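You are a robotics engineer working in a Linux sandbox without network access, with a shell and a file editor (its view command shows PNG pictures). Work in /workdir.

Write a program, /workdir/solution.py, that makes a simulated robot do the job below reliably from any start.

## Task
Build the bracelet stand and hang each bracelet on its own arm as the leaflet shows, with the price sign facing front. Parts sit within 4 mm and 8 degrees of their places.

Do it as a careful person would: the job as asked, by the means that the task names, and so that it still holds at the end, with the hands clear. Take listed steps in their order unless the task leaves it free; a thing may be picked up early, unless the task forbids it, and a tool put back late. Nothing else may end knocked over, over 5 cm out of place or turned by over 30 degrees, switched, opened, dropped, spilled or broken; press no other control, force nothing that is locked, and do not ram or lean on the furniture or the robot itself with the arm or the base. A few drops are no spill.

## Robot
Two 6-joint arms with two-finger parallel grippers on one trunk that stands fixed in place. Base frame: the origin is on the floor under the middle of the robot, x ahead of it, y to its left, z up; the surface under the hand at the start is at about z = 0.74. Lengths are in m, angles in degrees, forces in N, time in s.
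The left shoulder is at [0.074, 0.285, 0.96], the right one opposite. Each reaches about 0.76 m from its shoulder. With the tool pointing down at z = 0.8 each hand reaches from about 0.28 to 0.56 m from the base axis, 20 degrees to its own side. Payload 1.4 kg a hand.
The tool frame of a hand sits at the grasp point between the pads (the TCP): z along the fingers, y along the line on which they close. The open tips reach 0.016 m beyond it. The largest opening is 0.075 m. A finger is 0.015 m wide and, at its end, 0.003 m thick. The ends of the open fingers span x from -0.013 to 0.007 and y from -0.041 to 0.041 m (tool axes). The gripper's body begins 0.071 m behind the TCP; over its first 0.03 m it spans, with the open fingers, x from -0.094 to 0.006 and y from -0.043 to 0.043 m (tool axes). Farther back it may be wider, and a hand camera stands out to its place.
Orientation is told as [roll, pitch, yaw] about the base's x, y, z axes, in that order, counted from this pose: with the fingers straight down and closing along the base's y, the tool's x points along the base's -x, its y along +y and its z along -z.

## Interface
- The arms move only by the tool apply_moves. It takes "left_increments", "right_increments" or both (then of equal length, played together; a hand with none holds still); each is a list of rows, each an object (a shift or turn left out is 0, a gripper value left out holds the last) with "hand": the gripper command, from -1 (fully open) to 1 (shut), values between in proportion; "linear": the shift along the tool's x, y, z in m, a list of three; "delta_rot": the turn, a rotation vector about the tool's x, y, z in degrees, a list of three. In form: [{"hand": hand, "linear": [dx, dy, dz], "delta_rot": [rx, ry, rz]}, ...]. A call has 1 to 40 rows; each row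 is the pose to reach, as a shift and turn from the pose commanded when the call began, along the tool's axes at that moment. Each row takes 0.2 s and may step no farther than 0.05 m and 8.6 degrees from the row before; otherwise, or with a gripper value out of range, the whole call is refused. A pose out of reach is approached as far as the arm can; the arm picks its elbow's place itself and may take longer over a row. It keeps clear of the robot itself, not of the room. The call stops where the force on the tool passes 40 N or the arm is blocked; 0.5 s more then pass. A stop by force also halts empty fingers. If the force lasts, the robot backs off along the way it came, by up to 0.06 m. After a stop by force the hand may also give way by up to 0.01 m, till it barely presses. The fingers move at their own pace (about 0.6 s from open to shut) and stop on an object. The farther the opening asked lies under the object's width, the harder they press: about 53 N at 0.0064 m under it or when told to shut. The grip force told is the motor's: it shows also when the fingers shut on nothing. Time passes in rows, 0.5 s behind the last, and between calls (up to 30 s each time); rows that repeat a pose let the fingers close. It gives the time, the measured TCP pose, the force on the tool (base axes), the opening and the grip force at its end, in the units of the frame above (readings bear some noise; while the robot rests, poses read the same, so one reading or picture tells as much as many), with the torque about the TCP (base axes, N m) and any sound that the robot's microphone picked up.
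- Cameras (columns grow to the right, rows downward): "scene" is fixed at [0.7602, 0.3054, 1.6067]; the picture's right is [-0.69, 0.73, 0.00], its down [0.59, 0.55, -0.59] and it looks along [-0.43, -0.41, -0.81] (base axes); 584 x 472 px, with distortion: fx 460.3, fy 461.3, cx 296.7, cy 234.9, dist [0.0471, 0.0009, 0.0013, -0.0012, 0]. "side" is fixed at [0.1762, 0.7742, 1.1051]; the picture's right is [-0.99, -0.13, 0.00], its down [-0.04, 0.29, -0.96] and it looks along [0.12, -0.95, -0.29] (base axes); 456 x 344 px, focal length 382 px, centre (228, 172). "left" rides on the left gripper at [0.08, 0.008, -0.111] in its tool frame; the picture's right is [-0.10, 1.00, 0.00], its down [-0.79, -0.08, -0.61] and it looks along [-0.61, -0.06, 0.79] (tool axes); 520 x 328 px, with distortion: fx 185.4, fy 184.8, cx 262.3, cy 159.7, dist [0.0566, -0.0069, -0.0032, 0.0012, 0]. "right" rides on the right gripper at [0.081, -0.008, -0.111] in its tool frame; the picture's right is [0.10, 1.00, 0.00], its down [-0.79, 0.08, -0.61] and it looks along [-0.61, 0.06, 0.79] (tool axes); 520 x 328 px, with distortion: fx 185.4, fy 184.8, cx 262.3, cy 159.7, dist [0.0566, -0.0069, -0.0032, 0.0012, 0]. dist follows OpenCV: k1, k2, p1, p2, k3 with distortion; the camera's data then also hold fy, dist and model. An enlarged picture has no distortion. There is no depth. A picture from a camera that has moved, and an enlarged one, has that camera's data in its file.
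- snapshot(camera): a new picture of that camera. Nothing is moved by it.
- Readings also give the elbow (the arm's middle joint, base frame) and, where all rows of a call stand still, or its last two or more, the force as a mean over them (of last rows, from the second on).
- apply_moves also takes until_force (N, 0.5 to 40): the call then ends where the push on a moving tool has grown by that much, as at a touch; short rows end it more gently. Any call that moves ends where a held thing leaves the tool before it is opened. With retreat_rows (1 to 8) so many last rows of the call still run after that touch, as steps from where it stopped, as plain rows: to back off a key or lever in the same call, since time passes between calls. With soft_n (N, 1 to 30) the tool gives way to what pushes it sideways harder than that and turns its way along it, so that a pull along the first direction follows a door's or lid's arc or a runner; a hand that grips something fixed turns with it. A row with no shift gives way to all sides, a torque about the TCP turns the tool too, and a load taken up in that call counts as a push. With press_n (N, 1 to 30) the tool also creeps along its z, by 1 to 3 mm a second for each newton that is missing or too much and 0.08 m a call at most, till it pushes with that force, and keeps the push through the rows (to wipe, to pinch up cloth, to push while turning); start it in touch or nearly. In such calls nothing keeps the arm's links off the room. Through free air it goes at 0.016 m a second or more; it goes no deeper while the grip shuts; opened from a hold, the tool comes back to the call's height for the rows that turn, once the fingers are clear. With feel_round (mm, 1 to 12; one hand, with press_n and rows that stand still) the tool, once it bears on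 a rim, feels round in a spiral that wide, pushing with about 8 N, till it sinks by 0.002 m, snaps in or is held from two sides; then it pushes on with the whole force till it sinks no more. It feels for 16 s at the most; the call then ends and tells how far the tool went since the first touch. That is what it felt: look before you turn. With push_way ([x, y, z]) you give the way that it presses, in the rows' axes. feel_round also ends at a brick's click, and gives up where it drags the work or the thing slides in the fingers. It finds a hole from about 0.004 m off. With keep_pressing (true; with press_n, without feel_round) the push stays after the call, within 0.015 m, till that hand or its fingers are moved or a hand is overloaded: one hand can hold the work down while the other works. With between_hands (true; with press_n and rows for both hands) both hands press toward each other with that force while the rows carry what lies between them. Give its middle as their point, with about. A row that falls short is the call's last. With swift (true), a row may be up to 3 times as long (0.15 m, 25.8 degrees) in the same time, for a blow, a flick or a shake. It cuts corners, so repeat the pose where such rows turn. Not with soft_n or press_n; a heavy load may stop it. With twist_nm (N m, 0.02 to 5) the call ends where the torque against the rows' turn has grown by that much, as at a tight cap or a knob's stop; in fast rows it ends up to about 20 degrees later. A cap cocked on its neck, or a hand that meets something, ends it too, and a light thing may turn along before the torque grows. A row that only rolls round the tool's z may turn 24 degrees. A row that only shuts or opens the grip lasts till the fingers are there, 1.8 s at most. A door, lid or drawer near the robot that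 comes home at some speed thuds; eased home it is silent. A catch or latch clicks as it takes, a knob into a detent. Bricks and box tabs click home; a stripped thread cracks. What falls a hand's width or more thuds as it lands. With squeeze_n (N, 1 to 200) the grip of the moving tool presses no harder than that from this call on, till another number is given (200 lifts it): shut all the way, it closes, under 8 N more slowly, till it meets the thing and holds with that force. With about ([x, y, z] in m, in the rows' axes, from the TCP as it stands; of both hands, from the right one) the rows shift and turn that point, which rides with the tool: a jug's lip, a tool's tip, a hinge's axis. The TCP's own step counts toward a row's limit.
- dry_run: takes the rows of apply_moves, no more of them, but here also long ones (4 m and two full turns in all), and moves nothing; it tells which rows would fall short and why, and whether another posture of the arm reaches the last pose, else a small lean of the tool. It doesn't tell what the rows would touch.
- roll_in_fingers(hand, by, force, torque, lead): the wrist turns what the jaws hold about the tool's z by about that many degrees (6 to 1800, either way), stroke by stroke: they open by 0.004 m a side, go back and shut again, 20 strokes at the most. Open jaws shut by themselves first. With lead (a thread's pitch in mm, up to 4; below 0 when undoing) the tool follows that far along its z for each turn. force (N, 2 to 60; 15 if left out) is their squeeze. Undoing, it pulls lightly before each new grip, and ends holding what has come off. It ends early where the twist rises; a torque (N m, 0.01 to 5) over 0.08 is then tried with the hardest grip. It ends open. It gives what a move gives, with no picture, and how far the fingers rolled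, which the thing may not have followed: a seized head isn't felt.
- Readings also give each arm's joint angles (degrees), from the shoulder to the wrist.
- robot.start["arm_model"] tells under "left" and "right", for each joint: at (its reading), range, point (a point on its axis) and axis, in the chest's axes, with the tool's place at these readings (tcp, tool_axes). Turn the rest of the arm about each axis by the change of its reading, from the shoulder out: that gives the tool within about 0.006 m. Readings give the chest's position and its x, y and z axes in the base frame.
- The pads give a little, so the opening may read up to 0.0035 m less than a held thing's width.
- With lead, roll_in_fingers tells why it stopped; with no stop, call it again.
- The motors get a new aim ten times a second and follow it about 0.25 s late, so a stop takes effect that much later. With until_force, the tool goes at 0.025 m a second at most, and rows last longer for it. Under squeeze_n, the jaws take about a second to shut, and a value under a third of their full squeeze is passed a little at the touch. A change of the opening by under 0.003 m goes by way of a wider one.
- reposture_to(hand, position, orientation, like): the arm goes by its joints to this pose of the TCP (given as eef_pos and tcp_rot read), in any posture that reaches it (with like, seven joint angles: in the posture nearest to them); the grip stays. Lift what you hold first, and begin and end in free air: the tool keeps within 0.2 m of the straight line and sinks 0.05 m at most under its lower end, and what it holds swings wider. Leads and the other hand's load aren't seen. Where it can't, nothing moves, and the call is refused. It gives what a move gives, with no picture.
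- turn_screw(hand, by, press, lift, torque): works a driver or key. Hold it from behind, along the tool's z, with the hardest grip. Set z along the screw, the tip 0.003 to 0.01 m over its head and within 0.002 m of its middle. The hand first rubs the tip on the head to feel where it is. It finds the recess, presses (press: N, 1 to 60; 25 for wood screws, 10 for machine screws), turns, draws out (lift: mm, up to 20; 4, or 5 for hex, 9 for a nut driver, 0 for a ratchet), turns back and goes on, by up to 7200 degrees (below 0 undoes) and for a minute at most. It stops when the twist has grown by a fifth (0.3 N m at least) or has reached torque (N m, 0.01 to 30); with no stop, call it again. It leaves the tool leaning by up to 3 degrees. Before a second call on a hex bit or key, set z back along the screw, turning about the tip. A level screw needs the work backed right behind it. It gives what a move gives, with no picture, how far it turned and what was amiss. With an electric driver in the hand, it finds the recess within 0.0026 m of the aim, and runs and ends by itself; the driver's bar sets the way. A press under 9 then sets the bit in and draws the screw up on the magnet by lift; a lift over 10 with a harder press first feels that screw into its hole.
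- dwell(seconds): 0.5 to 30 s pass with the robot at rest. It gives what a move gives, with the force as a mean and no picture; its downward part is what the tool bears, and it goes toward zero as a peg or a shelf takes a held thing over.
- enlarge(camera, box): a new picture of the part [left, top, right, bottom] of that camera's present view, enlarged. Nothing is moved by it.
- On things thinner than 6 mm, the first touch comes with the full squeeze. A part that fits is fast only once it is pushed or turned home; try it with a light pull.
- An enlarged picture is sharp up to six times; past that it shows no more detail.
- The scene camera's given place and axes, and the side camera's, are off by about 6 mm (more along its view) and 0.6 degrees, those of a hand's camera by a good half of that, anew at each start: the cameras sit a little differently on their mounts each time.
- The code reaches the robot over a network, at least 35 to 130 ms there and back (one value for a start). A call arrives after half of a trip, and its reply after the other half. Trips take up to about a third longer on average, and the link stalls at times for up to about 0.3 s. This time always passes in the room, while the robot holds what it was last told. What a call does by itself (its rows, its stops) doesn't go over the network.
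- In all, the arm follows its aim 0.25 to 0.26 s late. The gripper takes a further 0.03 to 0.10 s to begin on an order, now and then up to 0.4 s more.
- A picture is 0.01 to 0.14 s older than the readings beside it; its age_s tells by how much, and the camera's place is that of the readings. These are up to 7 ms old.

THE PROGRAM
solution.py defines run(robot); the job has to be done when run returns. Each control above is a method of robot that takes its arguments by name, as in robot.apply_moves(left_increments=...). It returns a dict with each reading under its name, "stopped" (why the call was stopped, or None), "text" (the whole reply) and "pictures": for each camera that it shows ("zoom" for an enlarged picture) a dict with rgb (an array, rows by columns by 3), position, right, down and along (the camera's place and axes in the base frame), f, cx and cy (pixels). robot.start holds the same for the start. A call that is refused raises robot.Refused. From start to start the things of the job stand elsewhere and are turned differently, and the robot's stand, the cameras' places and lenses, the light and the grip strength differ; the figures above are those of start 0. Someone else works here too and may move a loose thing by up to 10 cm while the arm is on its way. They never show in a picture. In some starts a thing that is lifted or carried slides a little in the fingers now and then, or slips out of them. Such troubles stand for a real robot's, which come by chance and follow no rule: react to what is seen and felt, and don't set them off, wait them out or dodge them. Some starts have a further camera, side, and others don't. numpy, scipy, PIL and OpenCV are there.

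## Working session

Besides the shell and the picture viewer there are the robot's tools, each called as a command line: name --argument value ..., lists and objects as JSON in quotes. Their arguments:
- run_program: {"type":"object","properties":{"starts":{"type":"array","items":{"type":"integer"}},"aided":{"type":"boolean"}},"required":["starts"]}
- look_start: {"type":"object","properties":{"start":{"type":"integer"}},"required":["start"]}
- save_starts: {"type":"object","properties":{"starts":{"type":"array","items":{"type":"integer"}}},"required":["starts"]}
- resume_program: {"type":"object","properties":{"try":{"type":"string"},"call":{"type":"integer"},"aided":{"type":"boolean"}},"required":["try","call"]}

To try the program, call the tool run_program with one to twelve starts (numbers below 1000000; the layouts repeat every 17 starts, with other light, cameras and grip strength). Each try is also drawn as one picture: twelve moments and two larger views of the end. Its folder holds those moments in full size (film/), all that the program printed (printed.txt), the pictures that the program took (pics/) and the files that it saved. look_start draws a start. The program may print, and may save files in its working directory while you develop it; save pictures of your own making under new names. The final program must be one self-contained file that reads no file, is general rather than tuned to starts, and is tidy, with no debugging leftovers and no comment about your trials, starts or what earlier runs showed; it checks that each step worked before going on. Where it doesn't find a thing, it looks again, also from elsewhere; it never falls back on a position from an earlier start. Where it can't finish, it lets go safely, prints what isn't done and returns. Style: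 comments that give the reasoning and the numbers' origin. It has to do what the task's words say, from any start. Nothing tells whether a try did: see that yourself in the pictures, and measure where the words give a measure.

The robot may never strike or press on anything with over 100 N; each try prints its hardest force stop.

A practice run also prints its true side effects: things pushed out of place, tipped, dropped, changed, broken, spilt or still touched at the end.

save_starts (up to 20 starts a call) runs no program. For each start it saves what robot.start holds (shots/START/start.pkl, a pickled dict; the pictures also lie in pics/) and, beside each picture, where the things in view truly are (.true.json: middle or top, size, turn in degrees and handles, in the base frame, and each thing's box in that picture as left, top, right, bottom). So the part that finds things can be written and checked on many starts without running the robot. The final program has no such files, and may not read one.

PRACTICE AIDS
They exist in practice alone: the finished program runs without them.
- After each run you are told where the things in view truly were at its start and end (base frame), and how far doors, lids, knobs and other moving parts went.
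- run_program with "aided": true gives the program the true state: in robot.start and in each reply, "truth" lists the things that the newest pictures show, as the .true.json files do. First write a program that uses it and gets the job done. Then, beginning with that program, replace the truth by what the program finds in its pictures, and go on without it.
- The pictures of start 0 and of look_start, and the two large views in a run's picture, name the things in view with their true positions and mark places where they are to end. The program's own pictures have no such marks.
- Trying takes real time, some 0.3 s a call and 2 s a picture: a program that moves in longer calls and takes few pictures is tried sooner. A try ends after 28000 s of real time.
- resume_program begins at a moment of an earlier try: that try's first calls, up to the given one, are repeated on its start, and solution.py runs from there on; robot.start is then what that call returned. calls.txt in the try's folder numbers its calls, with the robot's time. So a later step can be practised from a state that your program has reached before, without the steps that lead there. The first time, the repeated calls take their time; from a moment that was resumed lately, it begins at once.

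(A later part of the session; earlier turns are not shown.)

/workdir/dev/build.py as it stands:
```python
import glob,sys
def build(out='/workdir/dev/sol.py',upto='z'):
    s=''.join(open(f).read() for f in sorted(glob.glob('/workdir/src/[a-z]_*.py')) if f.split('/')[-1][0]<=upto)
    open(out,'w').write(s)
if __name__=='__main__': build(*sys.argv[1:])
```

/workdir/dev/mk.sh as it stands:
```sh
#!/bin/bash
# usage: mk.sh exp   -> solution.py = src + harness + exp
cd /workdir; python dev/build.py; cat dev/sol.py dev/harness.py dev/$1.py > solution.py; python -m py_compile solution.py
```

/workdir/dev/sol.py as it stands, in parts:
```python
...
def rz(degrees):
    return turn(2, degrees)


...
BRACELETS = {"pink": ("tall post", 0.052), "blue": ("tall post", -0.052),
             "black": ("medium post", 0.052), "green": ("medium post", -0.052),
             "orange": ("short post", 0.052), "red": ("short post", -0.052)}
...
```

View /workdir/v/a.png

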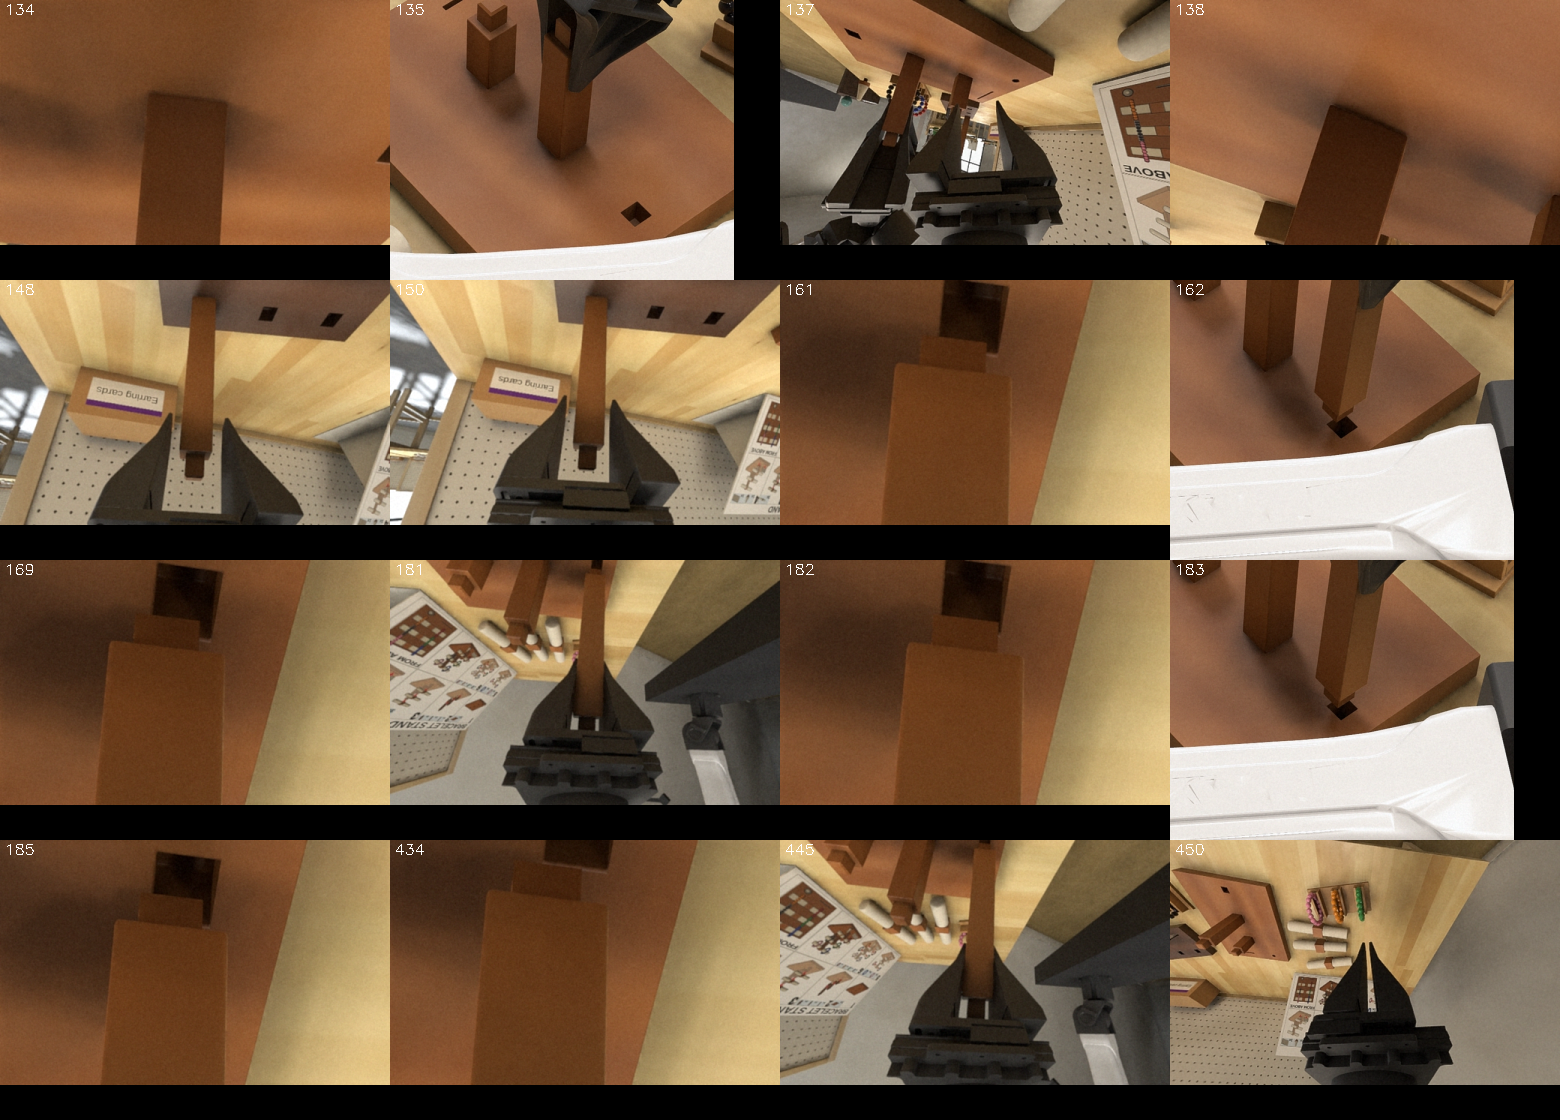

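```bash
cd /workdir; bash dev/mk.sh exp3
```

```text
(no output)
```

run_program --starts '[273,272,266]' --aided true

```text
start 273: the program ran to its end; ended at 1951 s after 817 calls; force stops 0; side effects: none; picture: runs/048_start273/film.png
truly, at the start (base frame, m): stand base middle [0.476, 0.041, 0.753], turned 87.0 degrees; short post middle [0.292, -0.088, 0.785], turned 7.0 degrees; linen bracelet bar middle [0.464, 0.258, 0.756], turned -93.0 degrees; medium post middle [0.602, -0.174, 0.818], turned -75.0 degrees; linen bracelet bar middle [0.527, 0.256, 0.756], turned 93.0 degrees; tall post middle [0.638, -0.309, 0.846], turned -75.0 degrees; linen bracelet bar middle [0.606, 0.28, 0.756], turned -75.0 degrees; red stone bracelet middle [0.439, -0.23, 0.786], turned -78.0 degrees; orange stone bracelet middle [0.372, 0.323, 0.786], turned -77.0 degrees; green stone bracelet middle [0.359, 0.377, 0.786], turned -77.0 degrees; black stone bracelet middle [0.417, -0.122, 0.786], turned -78.0 degrees; blue stone bracelet middle [0.428, -0.176, 0.786], turned -78.0 degrees; pink stone bracelet middle [0.385, 0.267, 0.786], turned -77.0 degrees; bracelet price sign middle [0.544, -0.22, 0.779], turned -75.0 degrees; ring cone middle [0.28, -0.269, 0.776], turned 105.0 degrees; bracelet holder middle [0.372, 0.322, 0.754], turned -77.0 degrees
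truly, at the end (base frame, m): stand base middle [0.476, 0.041, 0.753], turned 87.0 degrees; short post middle [0.52, 0.038, 0.793], turned 87.0 degrees; linen bracelet bar middle [0.371, 0.047, 0.946], turned -93.0 degrees; medium post middle [0.446, 0.043, 0.82], turned -3.0 degrees; linen bracelet bar middle [0.446, 0.043, 0.891], turned 87.0 degrees; tall post middle [0.371, 0.047, 0.848], turned -3.0 degrees; linen bracelet bar middle [0.52, 0.038, 0.836], turned -93.0 degrees; red stone bracelet middle [0.518, -0.015, 0.824], turned -93.0 degrees; orange stone bracelet middle [0.523, 0.091, 0.824], turned -92.0 degrees; green stone bracelet middle [0.442, -0.012, 0.879], turned -93.0 degrees; black stone bracelet middle [0.449, 0.095, 0.879], turned 86.0 degrees; blue stone bracelet middle [0.368, -0.003, 0.934], turned -94.0 degrees; pink stone bracelet middle [0.374, 0.1, 0.934], turned -93.0 degrees; bracelet price sign middle [0.581, -0.011, 0.781], turned 86.0 degrees; ring cone middle [0.586, 0.09, 0.79], turned 136.0 degrees; bracelet holder middle [0.372, 0.322, 0.754], turned -77.0 degrees
truth: pin 2/0 blu 3/-1 bla 1/-1 gre 3/0 ora 2/1 red 2/0
short:26 medium:35 tall:39 bar:45 bar:46 bar:32 cone:48 [c544 p168 the sign does not enter its joint] sign:53 pink:25 blue:29 orange:33 red:39 black:29 green:28 | calls 816 cpu 185 real 1798

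start 272: the program ran to its end; ended at 1632 s after 666 calls; force stops 0; side effects: none; picture: runs/048_start272/film.png
truly, at the start (base frame, m): stand base middle [0.278, -0.158, 0.753], turned -104.0 degrees; short post middle [0.593, -0.492, 0.785], turned 150.0 degrees; linen bracelet bar middle [0.361, 0.088, 0.756], turned -60.0 degrees; medium post middle [0.394, -0.343, 0.818], turned -91.0 degrees; linen bracelet bar middle [0.381, 0.259, 0.756], turned -1.0 degrees; tall post middle [0.39, -0.483, 0.846], turned -91.0 degrees; linen bracelet bar middle [0.498, -0.082, 0.756], turned 93.0 degrees; red stone bracelet middle [0.231, -0.444, 0.786], turned -91.0 degrees; orange stone bracelet middle [0.228, 0.093, 0.786], turned -77.0 degrees; green stone bracelet middle [0.215, 0.146, 0.786], turned -77.0 degrees; black stone bracelet middle [0.232, -0.334, 0.786], turned -91.0 degrees; blue stone bracelet middle [0.232, -0.389, 0.786], turned -91.0 degrees; pink stone bracelet middle [0.241, 0.037, 0.786], turned -77.0 degrees; bracelet price sign middle [0.325, -0.372, 0.779], turned -91.0 degrees; ring cone middle [0.336, -0.548, 0.776], turned 177.0 degrees; bracelet holder middle [0.228, 0.091, 0.754], turned -77.0 degrees
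truly, at the end (base frame, m): stand base middle [0.314, -0.156, 0.753], turned -104.0 degrees; short post middle [0.27, -0.144, 0.793], turned -104.0 degrees; linen bracelet bar middle [0.27, -0.144, 0.836], turned -103.0 degrees; medium post middle [0.343, -0.163, 0.82], turned -104.0 degrees; linen bracelet bar middle [0.343, -0.163, 0.891], turned -104.0 degrees; tall post middle [0.415, -0.182, 0.848], turned -104.0 degrees; linen bracelet bar middle [0.415, -0.182, 0.946], turned 76.0 degrees; red stone bracelet middle [0.283, -0.095, 0.824], turned -104.0 degrees; orange stone bracelet middle [0.258, -0.194, 0.824], turned -106.0 degrees; green stone bracelet middle [0.356, -0.113, 0.879], turned -106.0 degrees; black stone bracelet middle [0.33, -0.213, 0.879], turned -104.0 degrees; blue stone bracelet middle [0.428, -0.132, 0.934], turned -104.0 degrees; pink stone bracelet middle [0.402, -0.232, 0.934], turned -104.0 degrees; bracelet price sign middle [0.218, -0.085, 0.781], turned -104.0 degrees; ring cone middle [0.195, -0.182, 0.79], turned -146.0 degrees; bracelet holder middle [0.232, -0.39, 0.754], turned -91.0 degrees
truth: pin 1/0 blu 1/0 bla 1/0 gre 1/-2 ora 2/-2 red 1/0
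tall:30 medium:39 short:47 bar:28 bar:41 bar:29 cone:63 sign:65 pink:36 blue:37 black:39 green:32 orange:42 red:42 | calls 665 cpu 145 real 1467

start 266: the program ran to its end; ended at 1660 s after 671 calls; force stops 0; side effects: none; picture: runs/048_start266/film.png
truly, at the start (base frame, m): stand base middle [0.467, -0.113, 0.753], turned 82.0 degrees; short post middle [0.477, -0.401, 0.785], turned -10.0 degrees; linen bracelet bar middle [0.339, 0.211, 0.756], turned -89.0 degrees; medium post middle [0.613, -0.311, 0.818], turned -73.0 degrees; linen bracelet bar middle [0.539, 0.147, 0.756], turned -93.0 degrees; tall post middle [0.654, -0.445, 0.846], turned -73.0 degrees; linen bracelet bar middle [0.623, 0.129, 0.756], turned 94.0 degrees; red stone bracelet middle [0.346, -0.413, 0.786], turned -91.0 degrees; orange stone bracelet middle [0.448, 0.187, 0.786], turned -94.0 degrees; green stone bracelet middle [0.452, 0.242, 0.786], turned -94.0 degrees; black stone bracelet middle [0.349, -0.303, 0.786], turned -91.0 degrees; blue stone bracelet middle [0.348, -0.358, 0.786], turned -91.0 degrees; pink stone bracelet middle [0.443, 0.129, 0.786], turned -94.0 degrees; bracelet price sign middle [0.556, -0.359, 0.779], turned -73.0 degrees; ring cone middle [0.443, -0.28, 0.776], turned 98.0 degrees; bracelet holder middle [0.448, 0.186, 0.754], turned -94.0 degrees
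truly, at the end (base frame, m): stand base middle [0.467, -0.113, 0.753], turned 82.0 degrees; short post middle [0.511, -0.119, 0.793], turned -8.0 degrees; linen bracelet bar middle [0.363, -0.098, 0.946], turned -98.0 degrees; medium post middle [0.437, -0.109, 0.82], turned -98.0 degrees; linen bracelet bar middle [0.437, -0.109, 0.891], turned -98.0 degrees; tall post middle [0.363, -0.098, 0.848], turned -8.0 degrees; linen bracelet bar middle [0.511, -0.119, 0.836], turned 82.0 degrees; red stone bracelet middle [0.503, -0.171, 0.824], turned -95.0 degrees; orange stone bracelet middle [0.518, -0.067, 0.824], turned -97.0 degrees; green stone bracelet middle [0.43, -0.158, 0.879], turned 82.0 degrees; black stone bracelet middle [0.444, -0.058, 0.879], turned -96.0 degrees; blue stone bracelet middle [0.355, -0.15, 0.934], turned -99.0 degrees; pink stone bracelet middle [0.37, -0.047, 0.934], turned -98.0 degrees; bracelet price sign middle [0.567, -0.173, 0.781], turned 82.0 degrees; ring cone middle [0.581, -0.074, 0.79], turned 97.0 degrees; bracelet holder middle [0.348, -0.359, 0.754], turned -91.0 degrees
truth: pin 1/0 blu 2/-1 bla 2/2 gre 3/0 ora 2/1 red 2/3
short:29 medium:36 tall:35 bar:38 bar:38 bar:41 cone:31 sign:56 pink:25 blue:28 orange:27 red:62 black:25 green:46 orange:24 red:17 | calls 670 cpu 242 real 1571
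```

```bash
cd /workdir; cp dev/plain_044.py solution.py; grep -n 'plug\|RECOVER\|DONE' runs/048_start273/log.txt | sed -n '1,40p' | cut -c1-160; awk '/^plug.*sign/{c++} c==1' runs/048_start273/log.txt | grep -v '  slide\|nudge' | cut -c1-150 | head -130
```

```text
33:plug c50 t141 cpu16 left cost 0.0 at [37.1  0.6 45.2] short post
53:DONE short post 26 [-0.   0.  -0.2 -0.   0.  -0.2]
64:plug c77 t206 cpu18 right cost 0.0 at [66.5  1.5 75.2] medium post
93:DONE medium post 35 [ 0.   0.2 -0.   0.2 -0.2 -0.1]
104:plug c111 t275 cpu20 right cost 0.0 at [87.2  1.7 72.7] tall post
143:DONE tall post 39 [ 0.1  0.1  0.2  0.   0.8 -0.1]
154:plug c150 t379 cpu24 left cost 0.8 at [ 2.5  0.1 10. ] bar
192:DONE bar 45 [-0.   0.1 -0.2  0.   0.2  0.1]
202:plug c195 t473 cpu27 left cost 0.8 at [-0.5 -0.1 10.1] bar
244:DONE bar 46 [-0.1  0.1  0.1 -0.1 -0.4 -0. ]
254:plug c242 t571 cpu31 left cost 0.1 at [31.3 -0.2 -3.1] bar
276:DONE bar 32 [-0.   0.1 -0.   0.2 -0.4  0.1]
286:plug c274 t643 cpu37 left cost 2.7 at [38.2  1.7 48.6] cone
329:DONE cone 48 [-0.   0.3 -0.2 -0.2  0.  -0. ]
340:plug c322 t743 cpu41 right cost 1.7 at [ 8.6 -0.1 48.6] sign
627:RECOVER 544 the sign does not enter its joint
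630:plug c544 t1229 cpu60 right cost 1.7 at [ 8.9  0.  45.5] sign
690:DONE sign 53 [-0.3  0.2 -0.1  0.2 -0.4  0.2]
717:DONE pink 25 [ 0.2 -1.  -0.4 -0.5 -0.4 -3.9]
749:DONE blue 29 [-0.4 -0.4 -0.6 -0.6 -7.8 -0.3]
783:DONE orange 33 [-0.5 -3.5 -1.3  0.8  2.9 -1.2]
819:DONE red 39 [-0.9  0.8  0.2 -1.7  8.   0.9]
848:DONE black 29 [-0.3 -2.6  0.2  1.6  0.9  5.5]
878:DONE green 28 [  0.6   1.6  -0.4  -1.2 -10.1   0.3]
plug c322 t743 cpu41 right cost 1.7 at [ 8.6 -0.1 48.6] sign
  p103 c325 right f272 sign True 1.00/1.00/86 moved 1.2/0.4 +2/2
  p104 c326 right f191 base True 0.99/0.76/149 moved 0.3/0.1; sign True 0.98/0.94/61 moved 1.2/0.2 +3/3
  p105 c328 right f456 sign True 1.00/1.00/105 moved 2.4/0.2; base True 0.99/0.77/141 moved 1.6/0.3 +1/3
  p106 c329 scene f3822 sign True 0.97/0.85/130 moved 7.9/2.0; base True 0.99/0.96/104 moved 0.4/0.1 +2/3
  p107 c330 right f463 sign True 0.93/0.74/158 moved 2.3/0.3; base True 0.99/0.77/142 moved 1.1/0.1 +1/3
go_and_see c330 t758 cpu43 left sign base
  p108 c332 left f191  +5/5
  p109 c333 left f657 sign True 1.00/1.00/107 moved 0.8/0.4; base True 0.87/0.83/169 moved 0.8/0.2 +3/3
   doubt 0.48
   offset [-3.2 -1.6 26.6]
  p110 c341 right f463 sign True 0.96/0.89/159 moved 0.3/0.1; base True 0.99/0.81/136 moved 0.7/0.1 +1/3
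  p111 c342 left f657 sign True 1.00/1.00/111 moved 0.3/0.1; base True 0.98/0.96/145 moved 0.2/0.1 +3/3
go_and_see c342 t780 cpu44 left sign base
  p112 c344 left f191  +5/5
  p113 c345 left f582 sign True 0.99/0.97/140 moved 1.8/0.2; base True 1.00/1.00/159 moved 1.5/0.2 +3/3
go_and_see c345 t786 cpu44 left sign base
  p114 c347 left f191  +5/5
  p115 c348 left f472 sign True 1.00/1.00/107 moved 0.8/0.1; base True 0.84/0.78/195 moved 0.4/0.1 +3/3
   doubt 0.38
   offset [ 2.  -3.7 24.9]
   lowered [-1.5  2.5 10.1]
   wiggled [-0.5 -0.4 11.6]
   wiggled [-1.6  1.8 10.1]
   wiggled [-1.2 -0.6 10.1]
   wiggled [-2.1 -0.5 14.6]
   wiggled [-0.2 -4.6 19.3]
   wiggled [-2.6  3.  12.2]
   wiggled [-0.3  0.8  8.9]
  p116 c364 right f262 sign True 1.00/1.00/87 moved 2.2/0.8 +4/4
  p117 c365 right f486 sign True 1.00/1.00/152 moved 2.6/0.4; base True 0.99/0.63/136 moved 1.1/0.1 +2/3
  p118 c366 left f472 sign True 0.95/0.77/100 moved 4.1/0.8; base True 0.87/0.82/201 moved 0.5/0.1 +3/3
  p119 c367 right f492 sign True 1.00/1.00/147 moved 0.3/0.1; base True 0.84/0.76/173 moved 0.2/0.0 +3/3
go_and_see c367 t841 cpu46 left sign base
  p120 c369 left f191  +5/5
  p121 c370 left f533 sign True 0.99/0.97/104 moved 1.0/0.2; base True 0.89/0.84/194 moved 0.3/0.0 +3/3
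go_and_see c370 t846 cpu46 left sign base
  p122 c372 left f191  +5/5
  p123 c373 left f659 sign True 0.99/0.97/110 moved 0.9/0.2; base True 0.91/0.88/163 moved 0.6/0.2 +3/3
   doubt 0.55
   offset [ 5.1 -4.  36.4]
  p124 c379 right f435 sign True 1.00/1.00/105 moved 0.4/0.0; base True 0.94/0.91/176 moved 1.6/0.2 +0/3
  p125 c380 left f654 sign True 1.00/1.00/109 moved 0.2/0.1; base True 0.98/0.96/143 moved 0.2/0.1 +3/3
go_and_see c380 t861 cpu47 left sign base
  p126 c382 left f191  +5/5
  p127 c383 left f538 sign True 0.98/0.96/124 moved 0.9/0.4; base True 1.00/1.00/158 moved 0.6/0.2 +3/3
go_and_see c383 t866 cpu47 left sign base
  p128 c385 left f191  +5/5
  p129 c386 left f558 sign True 0.84/0.72/105 moved 1.7/0.1; base True 1.00/1.00/121 moved 6.6/0.1 +1/3
   doubt 8.62
   offset [ 4.6  1.3 17.9]
   lowered [-0.6  0.9 12. ]
   wiggled [-0.3 -0.3 13. ]
   wiggled [-0.6  1.2 12.2]
   wiggled [-0.6 -1.  12.5]
   wiggled [-0.7 -0.9 12.2]
   wiggled [-1.4  0.5 12.4]
   wiggled [-0.6 -4.5 16.8]
   wiggled [-1.1  1.8 12.4]
  p130 c406 right f265 sign True 1.00/1.00/87 moved 1.9/0.6 +4/4
  p131 c407 right f444 sign True 1.00/1.00/103 moved 2.7/0.3; base True 0.84/0.42/197 moved 0.5/0.1 +2/3
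  p132 c408 left f559 sign True 0.98/0.96/105 moved 4.1/0.4; base True 0.95/0.92/155 moved 3.6/0.4 +2/3
  p133 c409 right f446 sign True 1.00/1.00/103 moved 0.3/0.0; base True 0.80/0.71/195 moved 0.5/0.2 +1/3
go_and_see c409 t929 cpu49 left sign base
  p134 c411 left f191  +5/5
  p135 c412 left f604 sign True 0.98/0.96/126 moved 0.6/0.4; base True 0.96/0.94/152 moved 0.4/0.2 +3/3
go_and_see c412 t935 cpu50 left sign base
  p136 c414 left f191  +5/5
  p137 c415 left f604 sign True 0.90/0.82/100 moved 0.5/0.9; base True 1.00/0.99/399 moved 0.4/0.2 +3/3
   doubt 0.55
   offset [-3.3 -6.8 26.3]
  p138 c428 right f444 sign True 1.00/1.00/104 moved 0.4/0.0; base True 0.78/0.48/182 moved 1.2/0.1 +1/3
  p139 c429 left f599 sign True 0.90/0.84/123 moved 0.3/0.4; base True 1.00/1.00/425 moved 0.5/0.1 +3/3
  p140 c430 scene f3820 sign True 0.90/0.39/110 moved 0.7/0.1; base True 0.59/0.32/22 moved 0.7/0.1 +1/3
   doubt 0.35
   offset [ 1.2 -5.5 20.9]
   lowered [-1.1  0.1  9.7]
   wiggled [-2.2  0.9  9.1]
   wiggled [-2.2 -2.   9.7]
   wiggled [-1.7 -1.3 10.1]
   wiggled [-2.5  1.   8.9]
   wiggled [ 0.6 -5.5 18.1]
   wiggled [-2.7  2.9  9.2]
   wiggled [-1.  -0.  15.2]
  p141 c441 right f264 sign True 1.00/1.00/87 moved 2.1/1.3 +4/4
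  p142 c442 right f471 sign True 1.00/1.00/147 moved 2.5/0.3; base True 0.99/0.63/136 moved 0.4/0.1 +1/3
  p143 c443 left f605 sign True 0.87/0.79/102 moved 3.8/1.7; base True 1.00/1.00/422 moved 0.6/0.0 +2/3
  p144 c444 right f472 sign True 1.00/1.00/148 moved 0.2/0.2; base True 0.99/0.63/136 moved 0.1/0.0 +3/3
  p145 c445 scene f3784 sign True 0.95/0.65/110 moved 6.5/1.3; base False 0.00/0.00/0 moved 0.1/0.0 +0/3
  p146 c446 right f474 sign True 0.99/0.74/154 moved 6.4/0.3; base True 0.99/0.62/136 moved 3.4/0.5 +3/3
go_and_see c446 t1008 cpu55 left sign base
  p147 c448 left f191  +5/5
  p148 c449 left f582 sign True 0.98/0.95/112 moved 0.4/0.1; base True 1.00/1.00/132 moved 0.7/0.2 +3/3
go_and_see c449 t1016 cpu56 left sign base
  p149 c451 left f191  +5/5
  p150 c452 left f614 sign True 1.00/1.00/135 moved 0.5/0.1; base True 0.99/0.99/173 moved 0.4/0.1 +3/3
   doubt 0.65
   offset [ 3.4 -0.4 28.8]
  p151 c454 right f456 sign True 1.00/1.00/146 moved 1.1/0.1; base True 0.88/0.48/190 moved 1.2/0.2 +1/3
  p152 c455 left f614 sign True 0.95/0.58/144 moved 0.2/0.1; base True 0.92/0.87/192 moved 0.1/0.0 +3/3
  p153 c456 scene f3820 sign True 0.93/0.56/108 moved 1.1/0.2; base True 0.97/0.94/36 moved 0.9/0.0 +1/3
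   doubt 0.40
   offset [ 1.1 -6.4 24.6]
   lowered [ 0.9 -5.6 11.8]
   wiggled [-0.4 -2.3 12.5]
   wiggled [-2.4 -0.8 11.9]
   wiggled [-2.2 -1.5 13.9]
   wiggled [-2.7 -2.8 17.2]
   wiggled [-1.6 -2.5 17.1]
   wiggled [-1.  -0.8 12.5]
   wiggled [-0.1 -1.  11.3]
  p154 c475 right f262 sign True 0.99/0.97/86 moved 5.0/1.8 +4/4
  p155 c476 right f459 sign True 1.00/1.00/131 moved 2.6/0.3; base True 0.99/0.77/142 moved 0.4/0.2 +3/3
  p156 c477 left f608 sign True 0.98/0.92/129 moved 1.8/0.3; base True 1.00/1.00/171 moved 0.6/0.1 +3/3
  p157 c478 scene f3820 sign True 0.97/0.84/100 moved 1.3/0.4; base True 1.00/1.00/35 moved 0.4/0.1 +3/3
   doubt 0.44
   offset [-0.4  0.3 22.9]
  p158 c491 right f461 sign True 1.00/1.00/149 moved 0.9/0.1; base True 0.78/0.49/176 moved 1.3/0.1 +1/3
  p159 c492 left f614 sign True 0.94/0.76/140 moved 0.7/0.2; base True 0.92/0.87/194 moved 0.6/0.1 +3/3
  p160 c493 scene f3784 sign True 1.00/1.00/106 moved 0.3/0.3; base True 1.00/1.00/41 moved 0.2/0.0 +3/3
   doubt 0.35
   offset [ 4.2 -6.5 24.6]
   lowered [ 0.6 -3.  14.8]
   wiggled [-0.9 -0.2 10.1]
   wiggled [-1.8  1.5  9.8]
   wiggled [-1.4 -3.1 12.5]
   wiggled [-1.5 -3.  15. ]
   wiggled [-0.7 -1.3 10.4]
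   wiggled [ 0.7 -1.7  9.7]
   wiggled [-1.1  0.2 10.3]
```

```bash
cd /workdir; cat > /tmp/bias.py <<'EOF'
import sys,re,numpy as np
sys.path.insert(0,'/workdir/dev')
from sol import *
np.set_printoptions(precision=1,suppress=True,linewidth=200)
rows=[]
for f in ('/tmp/e46.txt','/tmp/e47.txt'):
  for line in open(f):
    T=[dict(name=m[0].strip(),c=np.array([float(x) for x in m[1].split(',')]),yaw=float(m[2])) for m in re.findall(r'([a-z ]+) middle \[([^\]]+)\], turned (-?[\d.]+)',line)]
    g=lambda k:next(t for t in T if k in t['name'])
    b=g('stand base'); d=g('tall post')['c']-g('short post')['c']; yaw=np.degrees(np.arctan2(d[1],d[0]))-90
    yaw=b['yaw']+((yaw-b['yaw']+180)%360-180)/2
    R=rz(yaw)[:3,:3]; r=[]; lat=[]
    for c,(k,x) in BRACELETS.items():
        e=(g(c+' stone')['c']-g(k)['c'])@R
        r.append((e[0]-x)*np.sign(x)*1e3); lat.append(e[1]*1e3)
    rows.append(r); print(line[:3],np.array(r),np.array(lat), '%.1f'%np.hypot(r,lat).max())
rows=np.array(rows); print(list(BRACELETS)); print(rows.mean(0),rows.std(0),rows.mean(),rows.std())
EOF
python /tmp/bias.py; grep -n -i '#.*\(trial\|start\|layout\|earlier run\|practice\|tried\)' solution.py | cut -c1-170; grep -n -i '""".*\(trial\|start\|layout\|practice\)' solution.py | cut -c1-170
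```

```text
255 [-0.3 -0.1  0.6  1.9 -0.3 -0.3] [ 0.3  0.7  0.5  0.2  0.3 -0.3] 1.9
256 [ 0.1 -0.9  1.1  1.1  1.1  0.1] [-0.1  1.1 -1.   1.  -1.   1.1] 1.5
257 [-1. -2. -1. -1. -1. -1.] [ 0.2 -0.2  1.2 -0.2  0.2 -0.2] 2.0
258 [ 1.2 -0.8  0.2  0.2  0.2  0.2] [ 0.3 -0.1  0.2 -0.2  0.2 -0.2] 1.3
259 [ 0.5 -0.5 -0.7 -1.5 -1.5  0.6] [ 0.5 -0.3  1.3 -0.2  0.2  0.5] 1.5
260 [-0.6  2.3 -0.6  2.3 -0.5  0.3] [-0.2  0.6 -0.2  0.6  0.8  0.3] 2.4
261 [-1.  0. -0. -1. -1. -1.] [ 0.2 -1.2 -0.8 -0.2 -0.8 -0.2] 1.3
262 [ 0.3 -0.7 -0.8  1.3 -0.7  0.2] [-0.5  0.6  0.4  0.4 -0.6 -0.5] 1.4
263 [ 0.   0.1 -1.   0.   0.  -1. ] [ 0.2 -1.2  0.3  0.8 -0.8 -0.3] 1.2
264 [-1.2  1.  -2.2 -0.  -0.  -1. ] [-0.6 -0.  -0.4 -0.2  0.2 -0.4] 2.2
265 [-0.8 -0.8  0.2  2.1 -0.9 -0.8] [ 0.3 -0.3  0.3  0.9 -0.7 -0.3] 2.3
266 [-1.5 -0.4 -1.5 -1.5 -1.7 -0.7] [ 0.1  0.8  0.1 -0.1  1.1 -1.2] 2.0
267 [ 0.2  0.1  0.1 -1.8 -0.9  0.2] [ 0.4  0.6 -0.6 -0.6 -0.5 -0.4] 1.9
268 [0.1 0.  0.1 0.  1.  0. ] [-1.1  0.1 -1.1  0.1 -0.   0.1] 1.1
269 [ 1.  0.  0. -1. -1.  2.] [ 1.2 -0.1  0.1 -0.1  1.1 -0.2] 2.0
270 [ 0.1  0.1 -0.9  0.1  0.1  1.1] [ 0.1 -1.1  0.1 -0.1  0.1 -0. ] 1.1
271 [-1.   0.2 -0.9  1.1 -0.8  0.1] [ 1.5  0.4  0.5  0.4 -0.5 -0.6] 1.8
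272 [ 1.6 -0.3 -1.3  0.6 -0.3 -0.3] [ 0.8 -0.3  0.  -0.5  0.3 -0.3] 1.8
273 [ 0.1  0.1 -0.9  1.2 -0.8 -2.7] [-1.1  1.1 -1.1  2.  -2.1  3.2] 4.2
274 [-0. -1. -0.  1. -1. -1.] [ 1.2 -0.2  0.2 -0.2  0.2 -0.2] 1.2
275 [-2.7 -0.8 -0.8  0.2  0.3  0.2] [ 0.  -0.2  0.2 -0.3 -0.6 -0.3] 2.7
276 [-0.4  0.6  0.6  0.5  0.5 -0.4] [-0.6  0.5 -0.5 -0.5  0.5  0.6] 0.8
277 [ 1.3 -0.5  2.5  0.3 -0.6  2.3] [-0.5 -0.8  0.4  0.3 -0.2  0.6] 2.5
278 [-1.  2.  1. -2.  1.  0.] [-0.8 -0.2 -0.8  0.8 -0.8 -0.2] 2.1
['pink', 'blue', 'black', 'green', 'orange', 'red']
[-0.2 -0.1 -0.3  0.2 -0.4 -0.1] [1.  0.9 1.  1.2 0.8 1. ] -0.14411154151010505 0.9968560712085491
141:# Link lengths and ranges are those of robot.start["arm_model"]. The joints are yaw, shoulder, elbow,
839:        # An earlier view from the same place, if there is one; in that view, layout has the bodies' poses then.
1033:        # A fit from afar may catch on the wrong edges, so a poor one is tried again from other guesses.
1627:                # Pairs that are near, roomy and high are tried, first all together and coarsely.
2311:    # Where more than one side of a fallen bar could not be seen, these are tried in turn.
352:        """Rows of (start, end, a point inside) for the edges that may show from the eye."""
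605:        """Forgets the pose and starts anew from this one."""
```

```bash
cd /workdir; python dev/plain.py; cmp solution.py runs/047_start278/solution.py && cmp solution.py runs/046_start255/solution.py && echo same
```

```text
once only: ['run']
2804 lines; 0 over 120; longest 120
same
```

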